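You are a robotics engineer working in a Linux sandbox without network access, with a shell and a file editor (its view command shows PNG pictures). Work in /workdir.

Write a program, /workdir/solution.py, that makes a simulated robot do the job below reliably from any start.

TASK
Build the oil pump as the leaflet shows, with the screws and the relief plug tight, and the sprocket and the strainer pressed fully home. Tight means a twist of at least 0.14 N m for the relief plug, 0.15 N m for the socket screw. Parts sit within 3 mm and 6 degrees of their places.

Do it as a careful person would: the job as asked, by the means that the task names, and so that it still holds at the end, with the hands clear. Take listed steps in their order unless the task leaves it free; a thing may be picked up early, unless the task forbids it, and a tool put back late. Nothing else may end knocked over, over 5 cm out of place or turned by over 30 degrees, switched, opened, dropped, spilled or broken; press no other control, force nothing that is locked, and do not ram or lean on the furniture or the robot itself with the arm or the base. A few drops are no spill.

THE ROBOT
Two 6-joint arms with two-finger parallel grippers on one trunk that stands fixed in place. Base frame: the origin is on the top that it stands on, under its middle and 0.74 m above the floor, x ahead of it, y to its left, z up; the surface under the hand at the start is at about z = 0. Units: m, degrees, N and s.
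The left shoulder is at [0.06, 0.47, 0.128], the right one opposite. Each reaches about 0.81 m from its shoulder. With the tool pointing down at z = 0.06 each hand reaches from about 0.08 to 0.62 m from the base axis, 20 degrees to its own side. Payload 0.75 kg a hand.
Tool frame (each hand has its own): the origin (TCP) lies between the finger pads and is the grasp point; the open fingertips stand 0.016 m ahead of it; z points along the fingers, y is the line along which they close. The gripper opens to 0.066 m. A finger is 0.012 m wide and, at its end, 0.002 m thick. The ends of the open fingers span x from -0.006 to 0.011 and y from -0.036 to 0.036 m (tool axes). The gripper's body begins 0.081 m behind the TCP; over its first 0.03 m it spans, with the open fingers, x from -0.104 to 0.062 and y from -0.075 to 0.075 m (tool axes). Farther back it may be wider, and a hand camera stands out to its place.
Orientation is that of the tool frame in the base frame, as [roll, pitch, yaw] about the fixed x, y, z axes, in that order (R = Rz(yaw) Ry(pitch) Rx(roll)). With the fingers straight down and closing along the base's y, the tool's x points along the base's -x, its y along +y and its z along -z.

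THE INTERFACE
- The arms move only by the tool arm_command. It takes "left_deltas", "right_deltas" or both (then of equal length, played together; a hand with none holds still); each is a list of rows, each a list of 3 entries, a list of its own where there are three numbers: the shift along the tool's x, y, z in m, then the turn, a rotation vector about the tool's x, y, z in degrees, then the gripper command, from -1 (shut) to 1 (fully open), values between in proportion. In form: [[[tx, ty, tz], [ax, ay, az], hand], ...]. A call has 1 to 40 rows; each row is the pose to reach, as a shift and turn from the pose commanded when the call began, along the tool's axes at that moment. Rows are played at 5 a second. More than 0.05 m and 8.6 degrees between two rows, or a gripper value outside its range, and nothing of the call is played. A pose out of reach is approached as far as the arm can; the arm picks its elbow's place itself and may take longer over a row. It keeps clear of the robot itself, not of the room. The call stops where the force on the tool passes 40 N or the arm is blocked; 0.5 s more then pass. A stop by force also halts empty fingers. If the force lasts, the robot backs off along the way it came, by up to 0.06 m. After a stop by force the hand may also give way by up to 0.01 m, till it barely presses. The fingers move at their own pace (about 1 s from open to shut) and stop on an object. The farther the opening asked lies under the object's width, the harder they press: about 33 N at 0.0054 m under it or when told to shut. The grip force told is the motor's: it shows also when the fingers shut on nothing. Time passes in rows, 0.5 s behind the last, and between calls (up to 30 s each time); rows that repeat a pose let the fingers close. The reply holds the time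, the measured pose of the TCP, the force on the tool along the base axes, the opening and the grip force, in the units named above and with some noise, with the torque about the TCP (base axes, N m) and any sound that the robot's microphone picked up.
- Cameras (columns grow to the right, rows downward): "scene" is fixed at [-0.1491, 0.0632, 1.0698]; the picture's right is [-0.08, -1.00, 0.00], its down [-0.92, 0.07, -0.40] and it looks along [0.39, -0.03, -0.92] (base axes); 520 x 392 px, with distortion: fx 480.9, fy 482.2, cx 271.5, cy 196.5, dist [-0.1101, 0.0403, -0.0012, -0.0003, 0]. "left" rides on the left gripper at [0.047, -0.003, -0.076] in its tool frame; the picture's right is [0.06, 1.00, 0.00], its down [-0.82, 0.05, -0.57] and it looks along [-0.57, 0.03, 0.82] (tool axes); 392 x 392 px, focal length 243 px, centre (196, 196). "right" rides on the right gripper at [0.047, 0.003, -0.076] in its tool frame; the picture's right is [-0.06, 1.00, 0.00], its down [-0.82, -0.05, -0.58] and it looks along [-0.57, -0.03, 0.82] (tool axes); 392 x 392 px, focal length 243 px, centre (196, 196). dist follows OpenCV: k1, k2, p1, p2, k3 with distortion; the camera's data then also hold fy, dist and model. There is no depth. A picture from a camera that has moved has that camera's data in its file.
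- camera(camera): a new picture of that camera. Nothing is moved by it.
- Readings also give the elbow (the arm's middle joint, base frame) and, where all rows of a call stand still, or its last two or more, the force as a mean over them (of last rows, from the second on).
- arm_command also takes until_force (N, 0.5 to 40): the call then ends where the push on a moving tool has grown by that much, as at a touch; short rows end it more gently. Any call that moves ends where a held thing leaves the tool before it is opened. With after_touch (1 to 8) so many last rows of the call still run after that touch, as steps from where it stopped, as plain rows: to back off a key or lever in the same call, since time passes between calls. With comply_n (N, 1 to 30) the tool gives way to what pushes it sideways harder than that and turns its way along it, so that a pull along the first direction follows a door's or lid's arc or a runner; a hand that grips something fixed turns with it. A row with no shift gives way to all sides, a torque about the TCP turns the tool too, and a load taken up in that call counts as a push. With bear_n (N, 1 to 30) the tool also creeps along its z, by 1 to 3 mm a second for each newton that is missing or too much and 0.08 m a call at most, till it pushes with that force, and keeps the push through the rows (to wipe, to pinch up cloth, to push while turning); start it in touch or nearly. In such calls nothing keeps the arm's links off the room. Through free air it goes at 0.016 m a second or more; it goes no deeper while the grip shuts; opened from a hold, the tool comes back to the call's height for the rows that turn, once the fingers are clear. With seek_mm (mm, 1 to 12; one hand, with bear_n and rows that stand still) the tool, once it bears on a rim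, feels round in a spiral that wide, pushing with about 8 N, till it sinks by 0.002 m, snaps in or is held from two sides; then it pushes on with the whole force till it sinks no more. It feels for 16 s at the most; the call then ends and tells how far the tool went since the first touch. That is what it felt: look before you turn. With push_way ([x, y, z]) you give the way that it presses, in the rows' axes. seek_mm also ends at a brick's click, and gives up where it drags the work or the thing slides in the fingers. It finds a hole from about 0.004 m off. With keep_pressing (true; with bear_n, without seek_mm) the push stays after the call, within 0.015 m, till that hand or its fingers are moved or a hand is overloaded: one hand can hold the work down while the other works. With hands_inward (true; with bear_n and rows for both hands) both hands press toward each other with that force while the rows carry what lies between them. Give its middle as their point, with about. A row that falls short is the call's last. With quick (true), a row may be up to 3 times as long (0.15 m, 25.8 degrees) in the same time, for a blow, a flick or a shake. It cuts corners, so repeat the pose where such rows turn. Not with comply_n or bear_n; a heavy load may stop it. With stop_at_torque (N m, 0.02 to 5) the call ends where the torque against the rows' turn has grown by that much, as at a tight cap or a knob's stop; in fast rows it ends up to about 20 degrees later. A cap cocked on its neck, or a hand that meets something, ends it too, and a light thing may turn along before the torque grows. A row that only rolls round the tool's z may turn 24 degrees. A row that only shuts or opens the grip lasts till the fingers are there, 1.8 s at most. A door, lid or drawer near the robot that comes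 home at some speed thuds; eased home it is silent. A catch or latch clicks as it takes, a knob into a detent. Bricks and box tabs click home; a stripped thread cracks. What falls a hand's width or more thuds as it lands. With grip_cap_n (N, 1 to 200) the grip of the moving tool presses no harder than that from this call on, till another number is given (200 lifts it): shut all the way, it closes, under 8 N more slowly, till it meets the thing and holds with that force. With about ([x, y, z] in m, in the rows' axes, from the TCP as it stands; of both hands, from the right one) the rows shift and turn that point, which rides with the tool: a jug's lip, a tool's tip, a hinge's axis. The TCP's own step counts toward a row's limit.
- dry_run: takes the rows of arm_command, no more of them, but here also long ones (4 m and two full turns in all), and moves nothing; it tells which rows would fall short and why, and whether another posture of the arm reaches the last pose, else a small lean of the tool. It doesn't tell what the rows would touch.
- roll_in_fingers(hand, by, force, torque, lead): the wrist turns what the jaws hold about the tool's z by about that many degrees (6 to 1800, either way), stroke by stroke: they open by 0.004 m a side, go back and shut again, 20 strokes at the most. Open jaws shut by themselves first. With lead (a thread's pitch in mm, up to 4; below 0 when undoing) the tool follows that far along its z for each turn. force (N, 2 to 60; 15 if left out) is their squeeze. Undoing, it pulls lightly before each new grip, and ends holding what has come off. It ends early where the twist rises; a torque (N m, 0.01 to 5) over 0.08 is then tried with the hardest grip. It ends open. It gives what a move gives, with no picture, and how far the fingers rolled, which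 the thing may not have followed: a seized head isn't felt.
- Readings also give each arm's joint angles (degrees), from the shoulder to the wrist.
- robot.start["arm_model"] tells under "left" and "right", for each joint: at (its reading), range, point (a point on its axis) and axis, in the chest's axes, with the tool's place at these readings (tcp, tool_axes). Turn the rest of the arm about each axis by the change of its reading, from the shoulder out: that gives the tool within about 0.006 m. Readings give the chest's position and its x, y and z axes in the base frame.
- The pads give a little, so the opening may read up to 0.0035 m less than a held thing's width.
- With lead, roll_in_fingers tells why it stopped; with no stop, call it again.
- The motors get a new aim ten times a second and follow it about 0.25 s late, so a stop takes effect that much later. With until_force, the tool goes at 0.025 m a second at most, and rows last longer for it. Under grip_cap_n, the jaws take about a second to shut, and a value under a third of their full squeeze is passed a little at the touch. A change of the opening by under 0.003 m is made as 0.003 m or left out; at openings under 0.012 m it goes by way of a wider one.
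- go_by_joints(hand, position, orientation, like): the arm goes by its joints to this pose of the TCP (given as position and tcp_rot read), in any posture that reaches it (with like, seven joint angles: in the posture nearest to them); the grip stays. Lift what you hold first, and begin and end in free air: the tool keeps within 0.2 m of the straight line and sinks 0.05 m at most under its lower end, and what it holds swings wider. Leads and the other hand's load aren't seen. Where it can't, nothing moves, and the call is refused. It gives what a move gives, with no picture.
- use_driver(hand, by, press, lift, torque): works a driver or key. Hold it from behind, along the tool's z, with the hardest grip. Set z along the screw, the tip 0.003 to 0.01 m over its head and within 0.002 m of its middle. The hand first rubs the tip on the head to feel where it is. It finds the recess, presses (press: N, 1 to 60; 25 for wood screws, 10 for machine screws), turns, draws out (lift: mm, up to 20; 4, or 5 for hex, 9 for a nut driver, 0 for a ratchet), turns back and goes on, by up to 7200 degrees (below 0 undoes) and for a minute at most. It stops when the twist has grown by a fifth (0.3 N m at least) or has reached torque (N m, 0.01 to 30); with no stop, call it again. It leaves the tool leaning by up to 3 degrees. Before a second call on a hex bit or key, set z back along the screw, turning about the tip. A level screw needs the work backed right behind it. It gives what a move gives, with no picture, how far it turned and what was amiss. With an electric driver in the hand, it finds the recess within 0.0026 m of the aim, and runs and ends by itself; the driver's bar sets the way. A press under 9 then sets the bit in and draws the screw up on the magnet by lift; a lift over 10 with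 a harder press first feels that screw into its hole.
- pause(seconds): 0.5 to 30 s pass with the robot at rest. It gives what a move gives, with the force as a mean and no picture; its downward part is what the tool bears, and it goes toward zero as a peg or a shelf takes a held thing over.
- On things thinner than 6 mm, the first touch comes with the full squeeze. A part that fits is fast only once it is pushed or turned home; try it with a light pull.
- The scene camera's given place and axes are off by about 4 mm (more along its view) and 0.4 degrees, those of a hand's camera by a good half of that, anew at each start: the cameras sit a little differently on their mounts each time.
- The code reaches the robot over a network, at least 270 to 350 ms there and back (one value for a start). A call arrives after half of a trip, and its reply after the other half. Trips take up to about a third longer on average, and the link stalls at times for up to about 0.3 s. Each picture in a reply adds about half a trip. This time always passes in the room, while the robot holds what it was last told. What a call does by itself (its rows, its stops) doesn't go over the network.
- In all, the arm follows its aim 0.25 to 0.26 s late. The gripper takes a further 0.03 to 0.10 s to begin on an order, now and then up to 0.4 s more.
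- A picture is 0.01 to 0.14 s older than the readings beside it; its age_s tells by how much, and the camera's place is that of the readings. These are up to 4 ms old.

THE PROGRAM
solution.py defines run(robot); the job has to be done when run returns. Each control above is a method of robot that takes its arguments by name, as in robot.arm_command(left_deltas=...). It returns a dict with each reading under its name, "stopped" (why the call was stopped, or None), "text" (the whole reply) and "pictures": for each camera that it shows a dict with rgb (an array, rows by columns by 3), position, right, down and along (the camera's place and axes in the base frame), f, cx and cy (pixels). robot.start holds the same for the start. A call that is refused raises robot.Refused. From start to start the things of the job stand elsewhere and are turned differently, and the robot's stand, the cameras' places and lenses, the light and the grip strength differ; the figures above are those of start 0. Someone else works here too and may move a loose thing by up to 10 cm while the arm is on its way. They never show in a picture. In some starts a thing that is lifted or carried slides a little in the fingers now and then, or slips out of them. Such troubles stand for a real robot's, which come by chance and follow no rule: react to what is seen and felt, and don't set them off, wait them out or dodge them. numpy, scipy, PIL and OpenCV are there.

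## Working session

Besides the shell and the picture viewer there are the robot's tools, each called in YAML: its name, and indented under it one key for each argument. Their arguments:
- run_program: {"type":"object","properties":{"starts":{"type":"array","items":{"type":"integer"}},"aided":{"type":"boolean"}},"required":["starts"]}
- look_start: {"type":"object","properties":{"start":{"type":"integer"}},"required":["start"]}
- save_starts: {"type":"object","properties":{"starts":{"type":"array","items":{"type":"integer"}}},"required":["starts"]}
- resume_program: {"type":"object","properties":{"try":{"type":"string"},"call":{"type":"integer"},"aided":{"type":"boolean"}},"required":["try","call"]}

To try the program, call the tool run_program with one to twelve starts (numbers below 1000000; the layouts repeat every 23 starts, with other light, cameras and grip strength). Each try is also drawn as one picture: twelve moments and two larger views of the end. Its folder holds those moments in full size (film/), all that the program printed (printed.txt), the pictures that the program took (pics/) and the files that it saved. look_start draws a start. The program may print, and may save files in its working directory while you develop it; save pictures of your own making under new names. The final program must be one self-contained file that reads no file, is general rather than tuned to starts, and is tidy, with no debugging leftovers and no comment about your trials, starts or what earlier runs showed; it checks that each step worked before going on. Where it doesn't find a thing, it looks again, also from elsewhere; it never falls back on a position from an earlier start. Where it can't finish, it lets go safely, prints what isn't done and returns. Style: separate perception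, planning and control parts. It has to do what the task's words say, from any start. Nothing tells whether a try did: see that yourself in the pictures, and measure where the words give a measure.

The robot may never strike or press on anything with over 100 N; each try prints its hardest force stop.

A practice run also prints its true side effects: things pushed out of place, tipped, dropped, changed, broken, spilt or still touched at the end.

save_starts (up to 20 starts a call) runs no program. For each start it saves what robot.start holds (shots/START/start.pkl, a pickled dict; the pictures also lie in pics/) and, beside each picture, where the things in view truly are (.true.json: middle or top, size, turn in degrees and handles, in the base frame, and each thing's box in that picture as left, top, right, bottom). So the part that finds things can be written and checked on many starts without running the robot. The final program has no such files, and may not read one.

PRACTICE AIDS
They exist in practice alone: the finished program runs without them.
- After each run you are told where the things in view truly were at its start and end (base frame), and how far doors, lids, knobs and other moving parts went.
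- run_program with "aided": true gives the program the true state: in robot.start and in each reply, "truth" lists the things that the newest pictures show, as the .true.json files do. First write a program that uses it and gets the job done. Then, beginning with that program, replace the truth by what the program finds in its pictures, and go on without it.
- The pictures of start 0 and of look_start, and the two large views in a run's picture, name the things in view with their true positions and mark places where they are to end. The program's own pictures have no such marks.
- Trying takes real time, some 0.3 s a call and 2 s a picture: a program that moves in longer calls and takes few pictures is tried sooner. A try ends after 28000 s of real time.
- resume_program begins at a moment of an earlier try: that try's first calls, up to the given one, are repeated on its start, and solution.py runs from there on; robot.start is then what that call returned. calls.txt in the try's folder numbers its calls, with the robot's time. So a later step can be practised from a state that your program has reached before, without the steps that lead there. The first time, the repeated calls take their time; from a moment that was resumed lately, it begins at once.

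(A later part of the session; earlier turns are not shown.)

```bash
cd /workdir && cat src/60_chain.py src/62_calibration.py src/65_arm.py src/67_eye.py
```

```text
# ---------------------------------------------------------------------------------------------------------
# Control: the arm's kinematics, and what the cameras teach about its errors
# ---------------------------------------------------------------------------------------------------------

class Chain:
    """The six joints of one arm, from the model that the robot tells."""

    JOINTS = [0, 1, 3, 4, 5, 6]

    def __init__(self, model, chest):
        self.at = np.array(model["at"], float)[self.JOINTS]
        self.limits = np.array(model["range"], float)[self.JOINTS]
        self.points = apply(chest, np.array(model["point"])[self.JOINTS] * 1000)
        self.axes = unit(np.array(model["axis"], float)[self.JOINTS]) @ chest[:3, :3].T
        self.tool = chest @ pose(np.array(model["tcp"]) * 1000, nearest_rotation(np.array(model["tool_axes"]).T))
        self.clockwise = np.eye(6)[5] * np.sign(self.axes[5] @ self.tool[:3, 2])

    def place(self, joints):
        """The tool's pose, and a point and the axis of each joint."""
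        T, points, axes = np.eye(4), [], []
        for point, axis, turn in zip(self.points, self.axes, joints - self.at):
            points.append(apply(T, point))
            axes.append(T[:3, :3] @ axis)
            R = rotation(axis * turn)
            T = T @ pose(point - R @ point, R)
        return T @ self.tool, np.array(points), np.array(axes)

    def jacobian(self, joints):
        tool, points, axes = self.place(joints)
        return np.vstack([np.radians(np.cross(axes, tool[:3, 3] - points)).T, axes.T])

    def solve(self, target, joints):
        """Joint angles near the given ones for a tool pose, or None if it is out of reach."""
        for _ in range(40):
            miss = difference(target, self.place(joints)[0])
            if np.abs(miss).max() < 0.002:
                return joints
            J = self.jacobian(joints)
            step = np.linalg.solve(J.T @ J + 1e-4 * np.eye(6), J.T @ miss)
            joints = joints + step * min(1.0, 20 / np.abs(step).max())
        return None

    def reach(self, target):
        """Joint angles with the elbow up for a tool pose, or None if it is too far or near a joint's limit."""
        wrist = apply(target @ inverse(self.tool), self.points[4]) - self.points[1]
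        span = np.linalg.norm(self.points[2] - self.points[1]) + np.linalg.norm(self.points[4] - self.points[2])
        if np.linalg.norm(wrist) > 0.965 * span:
            return None
        bearing = np.degrees(np.arctan2(wrist[1], wrist[0]))
        joints = np.array([bearing * np.sign(self.axes[0, 2]), 0.0, 90.0, 0.0, 90.0, 0.0])
        seed = self.place(joints)[0]
        joints += self.clockwise * yaw_of(inverse(seed) @ target)
        joints = self.solve(target, joints)
        if joints is None:
            return None
        joints[5] = wrapped(joints[5])
        return joints if self.allows(joints) and abs(joints[3]) < 85 and joints[4] > 20 else None

    def allows(self, joints):
        return ((joints > self.limits[:, 0] + 5) & (joints < self.limits[:, 1] - 5)).all()

    def gravity_loads(self, joints):
        """The turning effect of the arm's own weight on each joint, in rough N m."""
        tool, points, axes = self.place(joints)
        masses = ((1, (points[1] + points[2]) / 2, 0.8), (2, points[3], 0.7), (4, apply(tool, (-10, 0, -105)), 0.7))
        loads = np.zeros(6)
        for last, centre, mass in masses:
            loads[:last + 1] -= 0.0098 * mass * (np.cross(centre - points, UP) * axes).sum(1)[:last + 1]
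        return loads


class Calibration:
    """A Kalman filter on how the tool's true pose differs from the one that the motors tell.

    Its states are joint offsets, gear errors, sag under the arm's weight, the places of the arm's foot and of
    the tool, link lengths, and last a local rest that fades as the hand moves away from its latest fix.
    """

    SPREAD = np.r_[[1.2] * 3, [3.0] * 3, [0.3] * 6, [0.12] * 2, 9, 9, 3, 0.5, 0.5, 1.2, [0.7] * 3, [0.15] * 3, [1.3] * 3]
    LOCAL = np.array([0.6, 0.6, 0.6, 0.15, 0.15, 0.15])
    PICTURE = np.array([0.1, 0.1, 0.1, 0.04, 0.04, 0.04])

    def __init__(self, chain):
        self.chain = chain
        self.states = np.zeros(len(self.SPREAD) + 6)
        self.covariance = np.diag(np.r_[self.SPREAD, self.LOCAL] ** 2)
        self.last_fix = np.eye(4)

    def linearised(self, joints):
        """The tool's pose with the joint offsets alone, each state's effect on it, and the local rest's share."""
        joints = joints + self.states[:6]
        tool, points, axes = self.chain.place(joints)
        J = self.chain.jacobian(joints)
        links = np.c_[[unit(points[2] - points[1]), unit(points[4] - points[2]), axes[1]], np.zeros((3, 3))].T
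        effects = np.c_[J, J * np.radians(joints), (J * self.chain.gravity_loads(joints))[:, 1:3],
                        lever(tool[:3, 3] - points[0]), np.kron(np.eye(2), tool[:3, :3]), links, np.eye(6)]
        away = difference(tool, self.last_fix) / np.repeat([120.0, 60.0], 3)
        return tool, effects, np.exp(-0.5 * away @ away)

    def faded(self, share):
        keep = np.r_[np.ones(len(self.SPREAD)), [share] * 6]
        fresh = np.r_[np.zeros(len(self.SPREAD)), self.LOCAL ** 2 * (1.01 - share ** 2)]
        return self.states * keep, self.covariance * np.outer(keep, keep) + np.diag(fresh)

    def predict(self, joints):
        """The true pose of the tool at these joint readings, and its covariance."""
        tool, effects, share = self.linearised(joints)
        states, covariance = self.faded(share)
        return nudged(tool, effects[:, 6:] @ states[6:]), effects @ covariance @ effects.T + np.diag(self.PICTURE ** 2)

    def learn(self, joints, seen, seen_covariance):
        """Takes in a pose that a picture has refined from the predicted one."""
        expected, expected_covariance = self.predict(joints)
        self.last_fix, effects, share = self.linearised(joints)
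        states, covariance = self.faded(share)
        gain = covariance @ effects.T @ np.linalg.inv(expected_covariance)
        self.states = states + gain @ difference(seen, expected)
        self.covariance = covariance - gain @ (expected_covariance - seen_covariance) @ gain.T

    def expect_change(self):
        """Loosens the local rest, as after a change of load."""
        self.covariance[-6:, -6:] += np.diag(self.LOCAL ** 2)

    def joints_for(self, target, near):
        """The joint readings at which the tool is truly at the target, or None if it is out of reach."""
        joints = self.chain.solve(target, near)
        for _ in range(3):
            if joints is None:
                return None
            miss = difference(target, self.predict(joints)[0])
            joints = self.chain.solve(nudged(self.chain.place(joints)[0], miss), joints)
        return joints


class Trouble(Exception):
    """A step has gone wrong in a way that another try may mend."""


class Friction:
    """Learns how far each joint's aim has to lead it: for its sag, and for a dry friction that grows with its load."""

    def __init__(self):
        self.states = np.array([[0.0] * 6, [0, -0.165, -0.15, -0.55, -0.45, 0],
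                                [0.11, 0.14, 0.12, 0.13, 0.17, 0.12], [0, 0.105, 0.1, 0.3, 0.3, 0]]).T
        self.covariance = np.tile(np.diag([0.06, 0.03, 0.08, 0.025]) ** 2, (6, 1, 1))

    @staticmethod
    def causes(loads, ways):
        return np.c_[np.ones(6), loads, ways * np.ones(6), ways * np.abs(loads)]

    def lead(self, loads, ways):
        return (self.states * self.causes(loads, ways)).sum(1)

    def expect_change(self, spread):
        self.covariance[:, 0, 0] += spread ** 2

    def learn(self, lead, loads, moved):
        """A joint that has come to rest in free air trails its aim by all of these."""
        self.expect_change(0.015)
        causes = self.causes(loads, np.sign(moved))
        for joint in np.flatnonzero(np.abs(moved) > 0.6):
            h, P = causes[joint], self.covariance[joint]
            miss = lead[joint] - h @ self.states[joint]
            variance = h @ P @ h + max(0.17, abs(miss) / 2) ** 2
            self.states[joint] += P @ h * miss / variance
            self.covariance[joint] = P - np.outer(P @ h, h @ P) / variance


class Arm:
    """Moves one arm to true poses, against the friction and the softness of its joints."""

    FULL_OPENING = 66.0
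    SHOULDER = 1
    SCATTER = np.array([0.1, 0.1, 0.12, 0.1, 0.1, 0.1])
    STIFFNESS = np.radians([70, 245, 280, 62, 110, 10])

    def __init__(self, robot, side):
        self.robot, self.side, start = robot, side, robot.start
        chest = pose(np.array(start["chest position"]) * 1000, nearest_rotation(np.array(start["chest axes"]).T))
        self.chain = Chain(start["arm_model"][side], chest)
        self.calibration, self.friction = Calibration(self.chain), Friction()
        self.sounds = []
        self.note(start)
        self.aim, self.asked_opening = self.joints, self.FULL_OPENING

    def note(self, reply):
        """Takes in the readings of a reply; the reading of the tool's pose sharpens those of the joints."""
        def reading(name):
            return np.array(reply[f"{self.side}_{name}"], float)

        self.read = pose(reading("position") * 1000, from_angles(*reading("tcp_rot")))
        joints = reading("joint angles")[Chain.JOINTS]
        J, miss = self.chain.jacobian(joints), difference(self.read, self.chain.place(joints)[0])
        self.joints = joints + np.linalg.solve(J.T @ J + 0.5 * np.eye(6), J.T @ miss)
        self.opening, self.force = float(reading("opening")) * 1000, reading("ft_force")
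        self.sounds.append(str(reply.get("heard", "")))
        self.twist, self.reply = -reading("torque") @ self.read[:3, 2], reply

    def has_heard(self, sound):
        return any(sound in heard for heard in self.sounds)

    def tool(self):
        return self.calibration.predict(self.joints)[0]

    def aim_for(self, joints, ways=0):
        return joints + self.friction.lead(self.chain.gravity_loads(joints), ways)

    def relax(self):
        """Sets the aim to where the joints are, so that the arm pushes on nothing."""
        self.aim = self.aim_for(self.joints)
        T = self.chain.place(self.aim)[0]
        try:
            self.note(self.robot.go_by_joints(hand=self.side, position=(T[:3, 3] / 1000).tolist(),
                                              orientation=to_angles(T[:3, :3]).tolist(),
                                              like=np.insert(self.aim, 2, 0.0).tolist()))
        except self.robot.Refused:
            self.note(self.robot.pause(seconds=0.5))

    def command(self, steps, **options):
        """Plays rows, given as poses from the commanded one; a call that is cut short leaves the arm relaxed."""
        grip = 2 * self.asked_opening / self.FULL_OPENING - 1
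        rows = [[(shift / 1000).tolist(), turn.tolist(), grip] for shift, turn in steps]
        self.note(self.robot.arm_command(**{self.side + "_deltas": rows}, **options))
        self.stop = self.reply["stopped"]
        if not self.stop and "out of reach" in self.reply["text"]:
            self.stop = "a pose is out of its reach"
        if not self.stop and "bear_n" not in options and np.abs(self.aim - self.joints).max() > 8:
            self.stop = "it is far from its aim"
        dev_command(self, options)  #DEV
        if self.stop:
            self.relax()
        return not self.stop

    def play(self, aims, **options):
        """Commands these joint angles, one set to a row."""
        while aims:
            back, steps = inverse(self.chain.place(self.aim)[0]), []
            for aim in aims[:40]:
                step = back @ self.chain.place(aim)[0]
                if np.abs(aim - self.aim).sum() > 170 and np.linalg.norm(rotation_vector(step[:3, :3])) > 140:
                    break
                steps.append((step[:3, 3], rotation_vector(step[:3, :3])))
            self.aim, aims = aims[len(steps) - 1], aims[len(steps):]
            if not self.command(steps, **options):
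                raise Trouble(f"the {self.side} arm was stopped: {self.stop}")

    def rows_to(self, last, aim, stride):
        """Even steps from one aim to another, none longer than the stride or than a row may turn."""
        count = 1
        while True:
            aims = np.linspace(last, aim, count + 1)
            poses = [self.chain.place(a)[0] for a in aims]
            steps = np.array([difference(b, a) for a, b in zip(poses, poses[1:])]).reshape(-1, 2, 3)
            over = max((np.linalg.norm(steps, axis=2) / (stride, 7.5)).max(), np.abs(aims[1] - aims[0]).max() / 12)
            if over <= 1:
                return list(aims[1:])
            count = int(np.ceil(count * over))

    def follow(self, *legs, stride=40.0, free=True, extra=0.0):
        """Goes along legs, each a list of joint readings; it takes up the joints' slack first and rests after each."""
        aims, here = [self.aim], self.joints
        for leg in legs:
            for index, there in enumerate(leg):
                moved = there - here
                ways = np.clip(moved / 0.05, -1, 1)
                if index == 0 and np.abs(moved).max() > 1:
                    aims += self.rows_to(aims[-1], self.aim_for(here, ways), 40.0)
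                aims += self.rows_to(aims[-1], self.aim_for(there, ways) + ways * extra, stride)
                here = there
            aims += aims[-1:] * 2
        self.play(aims[1:] + [self.aim_for(here)])
        if free:
            self.friction.learn(aims[-1] - self.joints, self.chain.gravity_loads(self.joints), moved)
            if np.abs(self.joints - here).max() > 1.2:
                log("    off its aim", self.joints - here)  #DEV
                self.relax()

    def straight(self, start, end, near):
        """Joint readings along a straight line between true poses, or None if it leaves the arm's reach."""
        path = []
        for T in between(start, end, int(np.linalg.norm(end[:3, 3] - start[:3, 3]) / 25) + 1):
            near = self.calibration.joints_for(T, near)
            if near is None:
                return None
            path.append(near)
        return path

    def move(self, target, stride=12.0, free=True):
        """Goes straight to a true pose nearby."""
        path = self.straight(self.tool(), target, self.joints)
        if path is None:
            raise Trouble(f"the {self.side} arm can't reach")
        self.follow(path, stride=stride, free=free)

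    def grip(self, opening, **options):
        self.asked_opening = min(opening, self.FULL_OPENING)
        self.play([self.aim] * 2, **options)

    def dip_way(self, point):
        """How a point of the tool moves for each mm that the shoulder alone raises it, and the turn for that."""
        motion = lever(self.tool()[:3, :3] @ point)[:3] @ self.chain.jacobian(self.joints)[:, self.SHOULDER]
        return motion / motion[2], np.eye(6)[self.SHOULDER] / motion[2]

    def dip(self, point, depth):
        """Lowers a point of the tool by the shoulder alone, which leaves no sideways scatter."""
        self.follow([self.joints - depth * self.dip_way(point)[1]], stride=4.0, free=False)

    def correction(self, miss, point, tolerance):
        """The change of joints that best makes up for a miss at a point of the tool, moving few of them."""
        J = lever(self.tool()[:3, :3] @ point) @ self.chain.jacobian(self.joints) / tolerance[:, None]
        miss, options = miss / tolerance, []
        for used in list(itertools.product((0, 1), repeat=6))[1:]:
            change = np.linalg.lstsq(J * used, miss, rcond=None)[0] * used
            options.append((np.sum((J @ change - miss) ** 2) + 0.5 * np.sum((J * self.SCATTER * used) ** 2), change))
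        return min(options, key=lambda option: option[0])[1]

    def line_up(self, target, point, heights, sideways, turn=0.6, tries=8):
        """Brings a point of the tool to where a dip of the shoulder takes it to its place in the target pose.

        It ends between the two heights over that place, and gives the miss that is left.
        """
        tolerance, extra = np.array([sideways, sideways, 0.8, 0.6, 0.6, turn]), np.zeros(6)
        for attempt in range(tries + 1):
            tool, way = self.tool(), self.dip_way(point)[0]
            miss = np.r_[apply(target, point) - apply(tool, point), difference(target, tool)[3:]]
            inside = heights[0] <= -miss[2] <= heights[1]
            miss[:3] += way * (-miss[2] if inside else np.mean(heights))
            near = np.hypot(*miss[:2]) < sideways * (1 + 0.5 * attempt / tries)
            if attempt == tries or (inside and near and (np.abs(miss[3:]) < 1.5 * tolerance[3:]).all()):
                log("    line_up", attempt, miss)  #DEV
                return np.linalg.norm(miss[:3])
            before, change = self.joints, self.correction(miss, point, tolerance)
            self.follow([before + change], free=False, extra=extra)
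            short = np.abs(change) - (self.joints - before) * np.sign(change)
            extra = np.where(change == 0, extra, (extra + 0.5 * short.clip(-0.25, 0.25)).clip(-0.3, 0.6))

    def press(self, target, force, point):
        """Goes on to a true pose with a push straight down; each joint is led by as much as it will give."""
        goal = self.calibration.joints_for(target, self.joints)
        J = lever(target[:3, :3] @ point)[:3] @ self.chain.jacobian(goal)
        give = np.degrees(J.T @ (-force * UP)) / 1000 / self.STIFFNESS
        aim = self.aim_for(goal, 0.5 * np.clip((goal - self.joints) / 0.3, -1, 1)) + give
        self.play(self.rows_to(self.aim, aim, 5.0) + [aim] * 3)
        dev_press(self, give)  #DEV

    def ease(self):
        """Takes a push back by degrees."""
        self.play(self.rows_to(self.aim, self.aim_for(self.joints), 10.0))

    def bear(self, force, seek=None, turns=(0.0, 0.0)):
        """Pushes straight down, feeling round for a hole or turning about the upright if asked; then relaxes."""
        down = -self.tool()[2, :3]
        options = {"bear_n": force, **({"seek_mm": seek} if seek else {})}
        if down[2] < 0.999:
            options["push_way"] = down.tolist()
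        if self.command([(np.zeros(3), down * turn) for turn in turns], **options):
            self.relax()

    def roll(self, angle, step=22.0, **options):
        """Turns the wrist alone, clockwise as seen from behind; tells whether it went all the way."""
        count = int(np.ceil(abs(angle) / step))
        self.aim = self.aim + angle * self.chain.clockwise
        turns = np.r_[np.arange(1, count + 1), count] / count * angle
        return self.command([(np.zeros(3), UP * turn) for turn in turns], **options)


class Eye:
    """The camera of one hand: finds its own place on the hand, the hand's place in the room, and things."""

    def __init__(self, robot, arm):
        self.robot, self.arm = robot, arm
        self.told_mount = inverse(arm.read) @ View(robot.start["pictures"][arm.side]).told_pose
        self.mount, self.mount_information = self.told_mount, information_of([2.5] * 3 + [0.25] * 3)

    def shoot(self):
        """A new picture, with the fingers masked."""
        view = View(self.robot.camera(camera=self.arm.side)["pictures"][self.arm.side])
        view.free = 1 - view.silhouette(fingers_shape(self.arm.opening), inverse(self.mount), 3)
        return view

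    def camera(self):
        """The camera's believed pose and the covariance of that."""
        tool, covariance = self.arm.calibration.predict(self.arm.joints)
        to_camera = lever(tool[:3, :3] @ self.mount[:3, 3])
        return tool @ self.mount, to_camera @ covariance @ to_camera.T

    def learn_mount(self):
        """Finds the camera's place from the outline of the empty fingers; tells whether that showed well."""
        view = self.shoot()
        view.free[:] = 1
        fingers = Thing("fingers", finger_edges(self.arm.opening))
        fit = Fit(view, self.mount, [fingers], self.mount_information).run((16, 10, 6, 4, 3, 2, 2))
        if fit.share() > 0.6:
            self.mount, self.mount_information = fit.camera, np.linalg.inv(fit.covariance[:6, :6])
        return fit.share() > 0.6

    def fix(self, view, things, moving=(), blockers=()):
        """Refines the camera's pose on things whose place is known; gives the fit, or None if they don't show."""
        camera, covariance = self.camera()
        spread = np.sqrt(np.diag(covariance))
        doubt = spread[3:].max() + spread[:3].max() / 3
        starts = [camera] + (likely_turns(view, camera, things, min(3 * doubt, 8), 3) if doubt > 1 else [])
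        reaches = (9, 6, 4, 3, 2, 2) if doubt > 0.4 else (5, 3, 2, 2)
        fits = [Fit(view, camera, things, np.linalg.inv(covariance), moving, blockers).run(reaches, c) for c in starts]
        fit = max(fits, key=Fit.count)
        if fit.share() < 0.45 or fit.count() < 30:
            return None
        tool = fit.camera @ inverse(self.mount)
        to_tool = lever(tool[:3, 3] - fit.camera[:3, 3])
        self.arm.calibration.learn(self.arm.joints, tool, to_tool @ fit.covariance[-7:-1, -7:-1] @ to_tool.T)
        return fit
```

```bash
cd /workdir && cat src/70_planner.py
```

```text
# ---------------------------------------------------------------------------------------------------------
# Planning: grasps and routes that keep clear of everything
# ---------------------------------------------------------------------------------------------------------

class Room:
    """The obstacles as convex solids in the base frame."""

    def __init__(self, things):
        self.planes, lows, highs = [], [], []
        for thing in things:
            for points, planes in thing.shape.solids:
                normals, points = planes[:, :3] @ thing.pose[:3, :3].T, apply(thing.pose, points)
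                self.planes.append(np.c_[normals, planes[:, 3] - normals @ thing.pose[:3, 3]])
                lows.append(points.min(0))
                highs.append(points.max(0))
        self.lows, self.highs = np.array(lows), np.array(highs)

    def onto_tops(self, places):
        """Points of the bench, raised onto what stands there."""
        places = places.copy()
        for planes in self.planes:
            tops = planes[planes[:, 2] > 0.1]
            raised = np.c_[places[:, :2], (-(places[:, :2] @ tops[:, :2].T + tops[:, 3]) / tops[:, 2]).min(1)]
            over = ((raised @ planes[:, :3].T + planes[:, 3]).max(1) < 0.01) & (raised[:, 2] > places[:, 2])
            places[over] = raised[over]
        return places

    def gaps(self, points, margins, floor=0.0):
        """The gap to the bench and to each solid that is near, in multiples of the points' margins."""
        gaps, reach = [((points[:, 2] - floor) / margins).min()], 2 * margins[:, None]
        low, high = points - reach, points + reach
        for k in np.flatnonzero(((self.highs > low.min(0)) & (self.lows < high.max(0))).all(1)):
            near = ((self.highs[k] > low) & (self.lows[k] < high)).all(1)
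            if near.any():
                planes = self.planes[k]
                gaps.append(((points[near] @ planes[:, :3].T + planes[:, 3]).max(1) / margins[near]).min())
        return np.array(gaps)


class Planner:
    """Chooses how one arm holds things and which way it goes."""

    PITCHES = (0, -14, 14, -24, 24, -33, 33)

    def __init__(self, arm, bench):
        self.arm, self.bench = arm, bench

    def room(self, *without):
        return Room([t for t in self.bench.obstacles() if t not in without])

    def beside_shoulder(self, radius, bearing, height):
        """An upright pose at a bearing from the shoulder, counted outward from straight ahead."""
        shoulder = self.arm.chain.points[1]
        bearing *= np.sign(shoulder[1])
        return pose(shoulder * (1, 1, 0) + radius * heading(bearing) + UP * height, pointing_down(bearing))

    def joints_at(self, tool):
        """Joint readings for a true pose, or None if the arm doesn't get there with ease."""
        joints = self.arm.chain.reach(tool)
        joints = None if joints is None else self.arm.calibration.joints_for(tool, joints)
        return joints if joints is not None and self.arm.chain.allows(joints) else None

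    def cost(self, room, tool, points, rise=45.0, margin=1.5):
        """How awkward it is to come down to this pose; infinite if it can't be done."""
        joints = self.arm.chain.reach(tool)
        if joints is None or abs(joints[5]) > 160 or self.arm.chain.reach(shifted(tool, UP * rise)) is None:
            return np.inf
        gaps = room.gaps(apply(tool, points), margin + 0.1 * (16 - points[:, 2]).clip(0, 110))
        if gaps.min() < 0.3:
            return np.inf
        stretch, bent = max(0, 55 - joints[2]) / 25, max(0, 45 - joints[4]) / 15
        return 4 * np.sum(np.maximum(0, 1.6 - gaps) ** 2) + stretch ** 2 + bent ** 2 + (joints[5] / 200) ** 4

    def best(self, room, tools, opening):
        """The cost and the index of the least awkward of these poses."""
        points = gripper_points(opening)
        costs = [self.cost(room, tool, points) for tool in tools]
        return min(costs), int(np.argmin(costs))

    def distrust(self, part, hold):
        """A cost for holds like those that have failed with this arm."""
        return sum(3.0 for side, failed in part.failed_holds
                   if side == self.arm.side and np.linalg.norm(difference(hold, failed)[3:]) < 20)

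    def grasp(self, part, opening):
        """The cost, the tool's pose on the part, and the part's turn against the body, for the best way to fit it."""
        room, bench, options = self.room(part), self.bench, []
        fitting, height = bench.fitting_turn(part), max(part.let_go, BODY_TOP + 2 - part.hold[2])
        for pitch in self.PITCHES:
            leaning = (abs(pitch) / 14) ** 2 * (4 if part.push else 1) + (pitch > 0)
            if options and leaning > min(o[0] for o in options):
                break
            axes = [pointing_down(yaw, pitch) for yaw in np.arange(90, 450, part.grasp_period or 15)]
            holds = [pose(part.hold - R @ FINGERTIP, R) for R in axes]
            points = gripper_points(opening)
            picks = np.array([self.cost(room, part.pose @ hold, points) + self.distrust(part, hold) for hold in holds])
            for index in np.argsort(picks)[:2 if part.period else 1]:
                if np.isfinite(picks[index]):
                    turns = fitting + np.arange(0, 360, part.period or 15)
                    tools = [bench.place_of(part, height, turn) @ holds[index] for turn in turns]
                    cost, best = self.best(room, tools, part.width + 6)
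                    options.append((leaning + picks[index] + cost, holds[index], turns[best]))
        return min(options, key=lambda option: option[0], default=(np.inf, None, None))

    def upright_over(self, point, opening, *without):
        """The cost and the pose of the least awkward way to have the fingertips straight down at a point."""
        tools = [pose(point + FINGERTIP, pointing_down(yaw)) for yaw in range(0, 360, 15)]
        cost, best = self.best(self.room(*without), tools, opening)
        return cost, tools[best]

    def free_spot(self, part, grasp):
        """The tool's pose for standing a held part on the bench, clear of everything."""
        room, options = self.room(), []
        points = np.vstack([gripper_points(Arm.FULL_OPENING)[::3], apply(grasp, part.shape.corners() + 25 * UP)])
        for radius, bearing in itertools.product((220, 270, 320, 370), range(-100, 1, 12)):
            spot_at = self.beside_shoulder(radius, bearing, 0)[:3, 3]
            around = spot_at + np.c_[arc(0, 0, 30 + np.abs(part.shape.corners()[:, :2]).max(), count=24), np.full(24, 2.5)]
            if room.gaps(np.vstack([around, spot_at + 2.5 * UP]), np.ones(25)).min() > 1:
                for turn in range(0, 360, 45):
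                    tool = flat_pose(*spot_at, turn) @ inverse(grasp)
                    away = np.linalg.norm(spot_at - self.bench.body.pose[:3, 3])
                    options.append((self.cost(room, tool, points) + away / 150, tool))
        cost, tool = min(options, key=lambda option: option[0], default=(np.inf, None))
        if not np.isfinite(cost):
            raise Trouble(f"there is no room to put the {part.name} down")
        return tool

    def stroke(self, part, point, opening):
        """The upright pose from which the wrist can turn farthest round a part, and how far that is."""
        chain, room, points = self.arm.chain, self.room(part), gripper_points(opening)
        middle = next((T for T in (pose(point + FINGERTIP, pointing_down(yaw)) for yaw in (0, 120)) if chain.reach(T) is not None), None)
        if middle is None:
            raise Trouble(f"the {self.arm.side} arm can't reach the {part.name}")
        angles = np.arange(-165, 166, 5) - chain.reach(middle) @ chain.clockwise
        tools = [middle @ flat_pose(0, 0, 0, angle) for angle in angles]
        margins = 0.8 + 0.0003 * (16 - points[:, 2]).clip(0, 130) ** 2
        free = [room.gaps(apply(tool, points), margins).min() > 1 for tool in tools]
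        log("    stroke", "".join(".#"[not f] for f in free))  #DEV
        runs = [list(run) for is_free, run in itertools.groupby(range(len(free)), free.__getitem__) if is_free]
        longest = max(runs, key=len, default=[0])
        return tools[longest[0]], angles[longest[-1]] - angles[longest[0]]

    def view(self, point, mount, distance, yaw):
        """A pose from which the camera shows a point from this distance, facing about the given way."""
        room, points, options = self.room(), gripper_points(Arm.FULL_OPENING), []
        for turn, pitch in itertools.product((0, 20, -20, 40, -40, 65, -65, 90, -90), (0, 12, -12, 24)):
            camera = pose(R=pointing_down(yaw + turn, pitch)) @ mount
            tool = pose(point - unit(camera[:3, :3] @ (0, -0.15, 1)) * distance - camera[:3, 3], pointing_down(yaw + turn, pitch))
            options.append((self.cost(room, tool, points, 10, 25) + (turn / 40) ** 2 + (pitch / 20) ** 2, tool))
        cost, tool = min(options, key=lambda option: option[0])
        return tool if np.isfinite(cost) else None

    def column(self, tool, joints):
        """Heights and joint readings straight up from a true pose, as far as the arm reaches."""
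        column = [(tool[2, 3], joints)]
        for height in np.arange(tool[2, 3] + 22, 300, 22):
            joints = self.arm.calibration.joints_for(shifted(tool, UP * (height - tool[2, 3])), joints)
            if joints is None or joints[2] < 28 or not self.arm.chain.allows(joints):
                break
            column.append((height, joints))
        return column

    def drawn_in(self, joints, radius, level):
        """The joint readings with the tool no farther out from the shoulder than the radius, and at least so high."""
        chain = self.arm.chain
        tool = chain.place(joints)[0]
        outward = (tool[:3, 3] - chain.points[1]) * (1, 1, 0)
        shift = unit(outward) * min(0, radius - np.linalg.norm(outward)) + UP * max(0, level - tool[2, 3])
        near = chain.solve(shifted(tool, shift), joints)
        return joints if near is None or not chain.allows(near) else near

    def route(self, goal, load):
        """Legs of joint readings to a true pose: up, across and down, with the points of a load in the tool's frame."""
        arm, room, last, options = self.arm, self.room(), self.joints_at(goal), []
        if last is None:
            raise Trouble(f"the {arm.side} arm can't reach")
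        points = np.vstack([gripper_points(arm.FULL_OPENING)[::3], load])
        columns = self.column(arm.tool(), arm.joints), self.column(goal, last)
        for level, radius in itertools.product((0, 110, 150, 190, 230, 280), (None, 400, 300)):
            rising, sinking = ([q for k, (z, q) in enumerate(column) if k == 0 or z < level + 11] for column in columns)
            across = [self.drawn_in(q[-1], radius, level) for q in (rising, sinking) if radius] + sinking[-1:]
            options.append((self.least_gap(room, rising[-1:] + across, points), [rising[1:], across, sinking[-2::-1]]))
            if options[-1][0] >= 1:
                break
        gap, legs = max(options, key=lambda option: option[0])
        log("    route", len(options), round(gap, 2))  #DEV
        if gap < 0.3:
            raise Trouble(f"the {arm.side} arm finds no free way")
        return [leg for leg in legs if leg]

    def least_gap(self, room, path, points):
        """The least gap on a way through the joints, in multiples of what is wanted."""
        least, chain = np.inf, self.arm.chain
        margins = np.r_[np.where(points[:, 2] > -60, 16.0, 22.0), [55.0] * 5]
        for here, there in zip(path, path[1:]):
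            for joints in np.linspace(here, there, int(np.abs((there - here) * (1, 1, 1, 0.4, 0.5, 0.3)).max() / 2.5) + 2):
                tool, pivots = self.arm.calibration.predict(joints)[0], chain.place(joints)[1]
                forearm = np.linspace(pivots[2], pivots[4], 5)
                least = min(least, room.gaps(np.vstack([apply(tool, points), forearm]), margins, 20).min())
        return least
```

```bash
cd /workdir && cat src/80_hand.py
```

```text
# ---------------------------------------------------------------------------------------------------------
# Control: what one hand can do
# ---------------------------------------------------------------------------------------------------------

class Hand:
    """One arm with its camera, and the part that it holds."""

    SPARE_OPENING = 14.0

    def __init__(self, robot, side, bench):
        self.arm, self.bench, self.side = Arm(robot, side), bench, side
        self.eye, self.planner = Eye(robot, self.arm), Planner(self.arm, bench)
        self.held = self.grasp = self.turn = None

    def look(self, *loose, without=None):
        """Finds where the hand truly is, and where the given things are."""
        self.check_hold()
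        view, bench = self.eye.shoot(), self.bench
        things = [t for t in bench.landmarks() if t not in loose and t is not without] + list(loose)
        blockers = [bench.key] + [p for p in bench.standing() if p not in things]
        if self.held:
            blockers.append(Thing("held", self.held.shape, self.arm.tool() @ self.grasp))
        before = self.arm.tool()  #DEV
        fit = self.eye.fix(view, things, loose, blockers)
        dev_look(self, fit, before, things, loose)  #DEV
        return view, fit

    def grips(self, part):
        return part.width - 4 < self.arm.opening < part.width + 4

    def check_hold(self):
        if self.held and not self.grips(self.held):
            raise Trouble(f"the {self.held.name} has slipped out of the fingers")

    def travel(self, goal, opening=None):
        if opening:
            self.arm.asked_opening = min(opening, Arm.FULL_OPENING)
        load = apply(self.grasp, self.held.shape.corners()[::3]) if self.held else np.zeros((0, 3))
        self.arm.follow(*self.planner.route(goal, load))

    def go_to_see(self, point, distance, yaw):
        """Brings the camera before a point; tells whether there is a way to."""
        viewpoint = self.planner.view(point, self.eye.mount, distance, yaw)
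        if viewpoint is not None:
            self.travel(viewpoint, Arm.FULL_OPENING)
        return viewpoint is not None

    def rise(self, height, stride=12.0, free=True):
        self.arm.move(shifted(self.arm.tool(), UP * height), stride, free)

    def back_off(self):
        """Gets clear after a trouble, and notes a part that is gone from the fingers."""
        arm, part = self.arm, self.held
        arm.relax()
        if not (part and self.grips(part)) and arm.asked_opening == 0:
            arm.grip(arm.opening + 8)
        tool = arm.tool()
        way_up = [joints for z, joints in self.planner.column(tool, arm.joints) if z < min(tool[2, 3] + 90, 200)]
        if part and arm.asked_opening:
            self.let_go(LOOSE)
            part.pose = flat_pose(*part.pose[:2, 3])
        if way_up[1:]:
            arm.follow(way_up[1:], stride=8.0, free=False)

    # Taking parts and putting them down

    def scan(self, part, around, reach):
        """Looks for a loose part near a place, and notes the others that show; tells whether it is there."""
        view, bench = self.look()[0], self.bench
        camera, area = self.eye.camera()[0], around[:2] + np.outer((-1, 1), (reach, reach))
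        seen = False
        for other in bench.loose():
            found = spot(view, camera, other.shape, area, other.symmetry, bench.fixtures(), 3)
            dev_scan(other, found, other is part)  #DEV
            if found and found[0][0] > 0.45:
                other.pose = nearest_look_alike(found[0][1], other.pose, other.symmetry)
                seen |= other is part
        return seen

    def refine(self, part):
        """Looks again at a loose part that is about to be taken; tells whether it is still there."""
        part.information = information_of([4, 4, 0.2, 0.1, 0.1, 3])
        fit = self.look(part)[1]
        if fit and fit.share(part) > 0.4:
            part.pose = fit.pose_of(part)
        return fit and fit.share(part) > 0.4

    def pick(self, part, hold):
        """Takes a part with the tool at the given pose in its frame; gives False if it isn't where it was."""
        arm, planned, over = self.arm, part.pose, part.height - part.hold[2]
        self.travel(shifted(part.pose @ hold, UP * (over + 40)), part.width + self.SPARE_OPENING)
        if part.where != LOOSE:
            self.look()
        elif not self.scan(part, part.pose[:3, 3], 110) or np.abs(difference(part.pose, planned)).max() > 12:
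            return False
        arm.move(shifted(part.pose @ hold, UP * (over + 4)))
        if part.where != LOOSE:
            self.look()
        elif not self.refine(part):
            return False
        if arm.line_up(shifted(part.pose @ hold, UP * over), FINGERTIP, (1, 7), 2.0, 2.0) > 4:
            raise Trouble(f"the fingers don't get over the {part.name}")
        arm.move(shifted(part.pose @ hold, UP * 0.3), 6.0)
        if arm.line_up(part.pose @ hold, FINGERTIP, (-0.7, 0.9), 0.7, 1.0, 5) > 3:
            raise Trouble(f"the fingers don't get round the {part.name}")
        before = inverse(arm.tool()) @ part.pose  #DEV
        arm.grip(0, grip_cap_n=part.squeeze)
        log("  gripped", part.name, arm.opening, "moved", difference(inverse(arm.tool()) @ part.pose, before))  #DEV
        if not self.grips(part):
            raise Trouble(f"the fingers have missed the {part.name}")
        self.grasp = inverse(arm.tool()) @ part.pose
        self.grasp[1, 3] -= apply(self.grasp, part.hold)[1]
        depth = part.mouths[0] - part.pose[2, 3] if part.where == STUCK else 0
        self.held, part.where = part, HELD
        arm.relax()
        self.expect_new_load()
        self.rise(16 + max(depth - 10, 0), 5.0, free=False)
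        self.rise(25)
        return True

    def expect_new_load(self):
        self.arm.friction.expect_change(0.1)
        self.arm.calibration.expect_change()

    def let_go(self, where):
        part, self.held = self.held, None
        part.pose, part.where = self.arm.tool() @ self.grasp, where
        self.expect_new_load()

    def release(self, where):
        """Opens the fingers and rises clear of the part."""
        part = self.held
        self.check_hold()
        self.let_go(where)
        self.arm.grip(self.arm.opening + 7)
        self.rise(part.height - part.hold[2] + 30, 8.0)

    def put_down(self):
        """Stands the held part on a free spot of the bench."""
        part, tool = self.held, self.planner.free_spot(self.held, self.grasp)
        self.travel(shifted(tool, UP * 25))
        self.look()
        self.arm.move(shifted(tool, UP * 3), 5.0, free=False)
        self.arm.press(tool, 3, self.grasp[:3, 3])
        self.arm.ease()
        self.release(LOOSE)
        part.pose = flat_pose(*part.pose[:2, 3], 0, yaw_of(part.pose))

    # Fitting a held part

    def check_grasp(self, view):
        """Refines the part's place in the fingers."""
        part = self.held
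        thing = Thing(part.name, part.shape, self.grasp)
        to_hold = lever(self.grasp[:3, :3] @ part.hold)
        turn = 3.0 if part.period else 0.3
        thing.information = to_hold.T @ information_of([0.6, 0.15, 0.4, 0.5, 0.7, turn]) @ to_hold
        fit = Fit(view, self.eye.mount, [thing], None, [thing]).run((8, 6, 4, 3, 2, 2))
        dev_grasp(self, fit, thing)  #DEV
        if fit.share() > 0.45 and fit.count() > 12:
            self.grasp = fit.pose_of(thing)

    def depth_under(self, height):
        return height - apply(inverse(self.bench.body.pose), (self.arm.tool() @ self.grasp)[:3, 3])[2]

    def tool_for(self, height):
        return self.bench.place_of(self.held, height, self.turn) @ inverse(self.grasp)

    def insert(self):
        """Carries the held part to its place, brings it in and lets go."""
        part, bench = self.held, self.bench
        self.arm.sounds.clear()
        self.travel(self.tool_for(part.mouths[0] + 25))
        self.check_grasp(self.look()[0])
        for mouth in part.mouths:
            self.enter(mouth)
        self.lower()
        self.release(PLACED)
        part.pose = bench.place_of(part, part.let_go if part.lead else part.home, bench.turn_of(part.pose))

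    def enter(self, mouth):
        """Brings the part's foot in at a mouth."""
        arm, part = self.arm, self.held
        depth = min(2.2, mouth - part.let_go - 2.5)
        for attempt in range(4):
            arm.move(self.tool_for(mouth + 3), 6.0, free=mouth == part.mouths[0] and not attempt)
            view = self.look()[0]
            if mouth == part.mouths[0]:
                self.check_grasp(view)
            foot = apply(self.grasp, (*part.hold[:2], 0))
            arm.line_up(self.tool_for(mouth), foot, (1.2, 3.5), 0.35, 0.5 if part.period else 3.0)
            arm.dip(foot, 5.5 - self.depth_under(mouth))
            dev_depth(self, "dipped", mouth)  #DEV
            if abs(self.depth_under(mouth) - 0.3) > 0.9 and self.depth_under(mouth) < depth:
                arm.dip(foot, 7.0 - self.depth_under(mouth))
                dev_depth(self, "dipped again", mouth)  #DEV
            if self.depth_under(mouth) < depth:
                arm.bear(6, seek=3)
                dev_depth(self, "sought", mouth)  #DEV
            if self.depth_under(mouth) >= depth:
                return
        raise Trouble(f"the {part.name} doesn't go in")

    def lower(self):
        """Takes a part that has entered down to where it is let go."""
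        arm, part = self.arm, self.held
        target, foot = self.tool_for(part.let_go), self.grasp[:3, 3]
        arm.move(target, 4.0, free=False)
        dev_depth(self, "lowered", part.let_go)  #DEV
        for force in (4, 8, 13, 18, 22) if part.push else (4, 8):
            if self.depth_under(part.let_go) > (-0.3 if part.push else -1.5) or arm.has_heard("snap"):
                break
            arm.press(target, force, foot)
            dev_depth(self, f"pressed {force}", part.let_go)  #DEV
        arm.ease()
        if self.depth_under(part.mouths[-1] - 3 if part.push else part.let_go + 4) < 0:
            raise Trouble(f"the {part.name} sticks")

    # Checking a part in its place

    def measure(self, part):
        """How much higher than expected a part shows in its place, or None if it doesn't show; notes its turn."""
        view, bench, fits = self.look(without=part)[0], self.bench, []
        camera, others = self.eye.camera()[0], [t for t in bench.landmarks() if t is not part]
        for rise in np.arange(0, part.mouths[0] + 3 - part.pose[2, 3], 4):
            thing = Thing(part.name, part.shape, shifted(part.pose, UP * rise), (0.3, 0.3, 2.0, 0.3, 0.3, 4.0))
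            fit = Fit(view, camera, [thing], None, [thing], others).run((5, 3, 2, 2))
            fits.append((fit.count() / max(fit.expected[part.name], 25), fit.pose_of(thing)))
        share, seen = max(fits, key=lambda item: item[0])
        log("  measured", part.name, [(round(s, 2), round(float(T[2, 3] - part.pose[2, 3]), 1)) for s, T in fits][:8], truth_of(part, seen))  #DEV
        if share < 0.45:
            return None
        part.pose = flat_pose(*part.pose[:3, 3], yaw_of(seen))
        return seen[2, 3] - part.pose[2, 3]

    def press_home(self, part, rise):
        """Presses a part that stands too high by about the rise; gives how far above their end the fingertips stay."""
        arm, (opening, height) = self.arm, part.pressed_at
        point = apply(self.bench.place_of(part, height, self.bench.turn_of(part.pose)), (*part.hold[:2], 0))
        cost, tool = self.planner.upright_over(point, opening, part)
        rise = max(part.home + part.height + rise - height, 0)
        self.travel(shifted(tool, UP * (rise + 30)))
        arm.grip(opening, grip_cap_n=200)
        self.look(without=part)
        arm.move(shifted(tool, UP * (rise + 8)), 6.0)
        arm.line_up(shifted(tool, UP * rise), FINGERTIP, (5, 9), 0.6, 3.0, 5)
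        arm.sounds.clear()
        for force in [f for f in (6, 14, 22, 29) if f < part.push] + [part.push or 5]:
            arm.press(tool, force, FINGERTIP)
            log("  tips", force, difference(arm.tool(), tool), "F", arm.force, arm.has_heard("snap"))  #DEV
            if arm.has_heard("snap") or arm.tool()[2, 3] < tool[2, 3] - 3:
                break
        left = arm.tool()[2, 3] - tool[2, 3]
        arm.ease()
        arm.move(shifted(tool, UP * (rise + 30)), 8.0)
        return left


class Turner:
    """Runs a threaded part down and tightens it with the fingers of one hand."""

    def __init__(self, hand, part):
        self.hand, self.arm, self.bench, self.part = hand, hand.arm, hand.bench, part
        self.opening = part.width * (1.16 if part.grasp_period else 1) + 4.5
        self.first, self.room = hand.planner.stroke(part, self.grip_point(part.home), self.opening)

    def grip_point(self, height):
        return self.bench.place_of(self.part, max(height, self.part.home) + self.part.turned_at)[:3, 3]

    def stroke(self):
        """The tool's pose at the start of a stroke, with the fingers on flats if there are any, and its angle."""
        part, period = self.part, self.part.grasp_period
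        start = pose(self.grip_point(part.pose[2, 3] - 0.5) + FINGERTIP, self.first[:3, :3])
        if not period:
            return start, self.room
        ahead = (yaw_of(start @ pose(R=pointing_down(0))) + 90 - yaw_of(part.pose) + 5) % period - 5
        return start @ flat_pose(0, 0, 0, ahead), (self.room - ahead) // period * period

    def come_down(self, start):
        """Goes up clear of the head, turns back there, and comes down round it."""
        hand, arm = self.hand, self.arm
        arm.grip(self.opening)
        if arm.tool()[2, 3] < start[2, 3] + 10:
            hand.rise(start[2, 3] + 14 - arm.tool()[2, 3], 6.0, free=False)
        arm.follow([hand.planner.joints_at(shifted(start, UP * 13))])
        hand.look()
        arm.move(start, 6.0)

    def take_head(self, start, afresh):
        for _ in range(3):
            if afresh:
                self.come_down(start)
            if self.arm.line_up(start, FINGERTIP, (-0.5, 0.5), 0.7, 3.0, 5) < 2:
                self.arm.grip(0, grip_cap_n=200)
                if self.hand.grips(self.part):
                    return
            afresh = True
        raise Trouble(f"the fingers don't get hold of the {self.part.name}")

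    def wind_up(self, room):
        """Turns on in small steps till the part is well over tight; gives the twist that it has borne."""
        arm, twists, best, gripped = self.arm, [0.0], 0.0, self.arm.tool()
        for _ in range(int(min(room, 70) / 4.5)):
            walked = np.linalg.norm(difference(arm.tool(), gripped)[:2])
            if best > self.part.tight + 0.1 or walked > 4 or not arm.roll(4.5):
                break
            twists.append(arm.twist)
            best = max(best, np.mean(twists[-2:]))
        log("     wound", np.array(twists[1:]), "open", arm.opening, "walked", (inverse(arm.tool()) @ gripped)[:3, 3])  #DEV
        arm.relax()
        return best

    def run(self):
        """Gives the twist that the part is tightened with."""
        hand, arm, part, twists = self.hand, self.arm, self.part, [0.0]
        hand.travel(shifted(self.stroke()[0], UP * 45), self.opening)
        hand.look()
        seated, afresh = part.pose[2, 3] <= part.home, True
        for _ in range(int(360 * ((part.pose[2, 3] - part.home) / part.lead + 3) / max(self.room - 60, 60)) + 6):
            start, span = self.stroke()
            self.take_head(start @ flat_pose(-2 * (seated and not part.grasp_period), 0), afresh)
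            before = arm.joints @ arm.chain.clockwise
            if seated:
                twists.append(self.wind_up(span))
                seated, afresh = max(twists) > 0.12, True
            else:
                seated = afresh = not arm.roll(span, stop_at_torque=0.1)
            turned = arm.joints @ arm.chain.clockwise - before
            height = max(part.pose[2, 3] - turned / 360 * part.lead, part.home)
            part.pose = self.bench.place_of(part, height, self.bench.turn_of(part.pose) - turned)
            log("  stroke", turned, "open", arm.opening, "twist", arm.twist, "z", height)  #DEV
            arm.grip(self.opening)
            if max(twists) > part.tight + 0.1 - 0.012 * np.sum(np.array(twists) > 0.12) or len(twists) > 6:
                break
            if not afresh:
                arm.roll(-turned)
                log("  back", arm.twist)  #DEV
        hand.rise(45)
        return max(twists)
```

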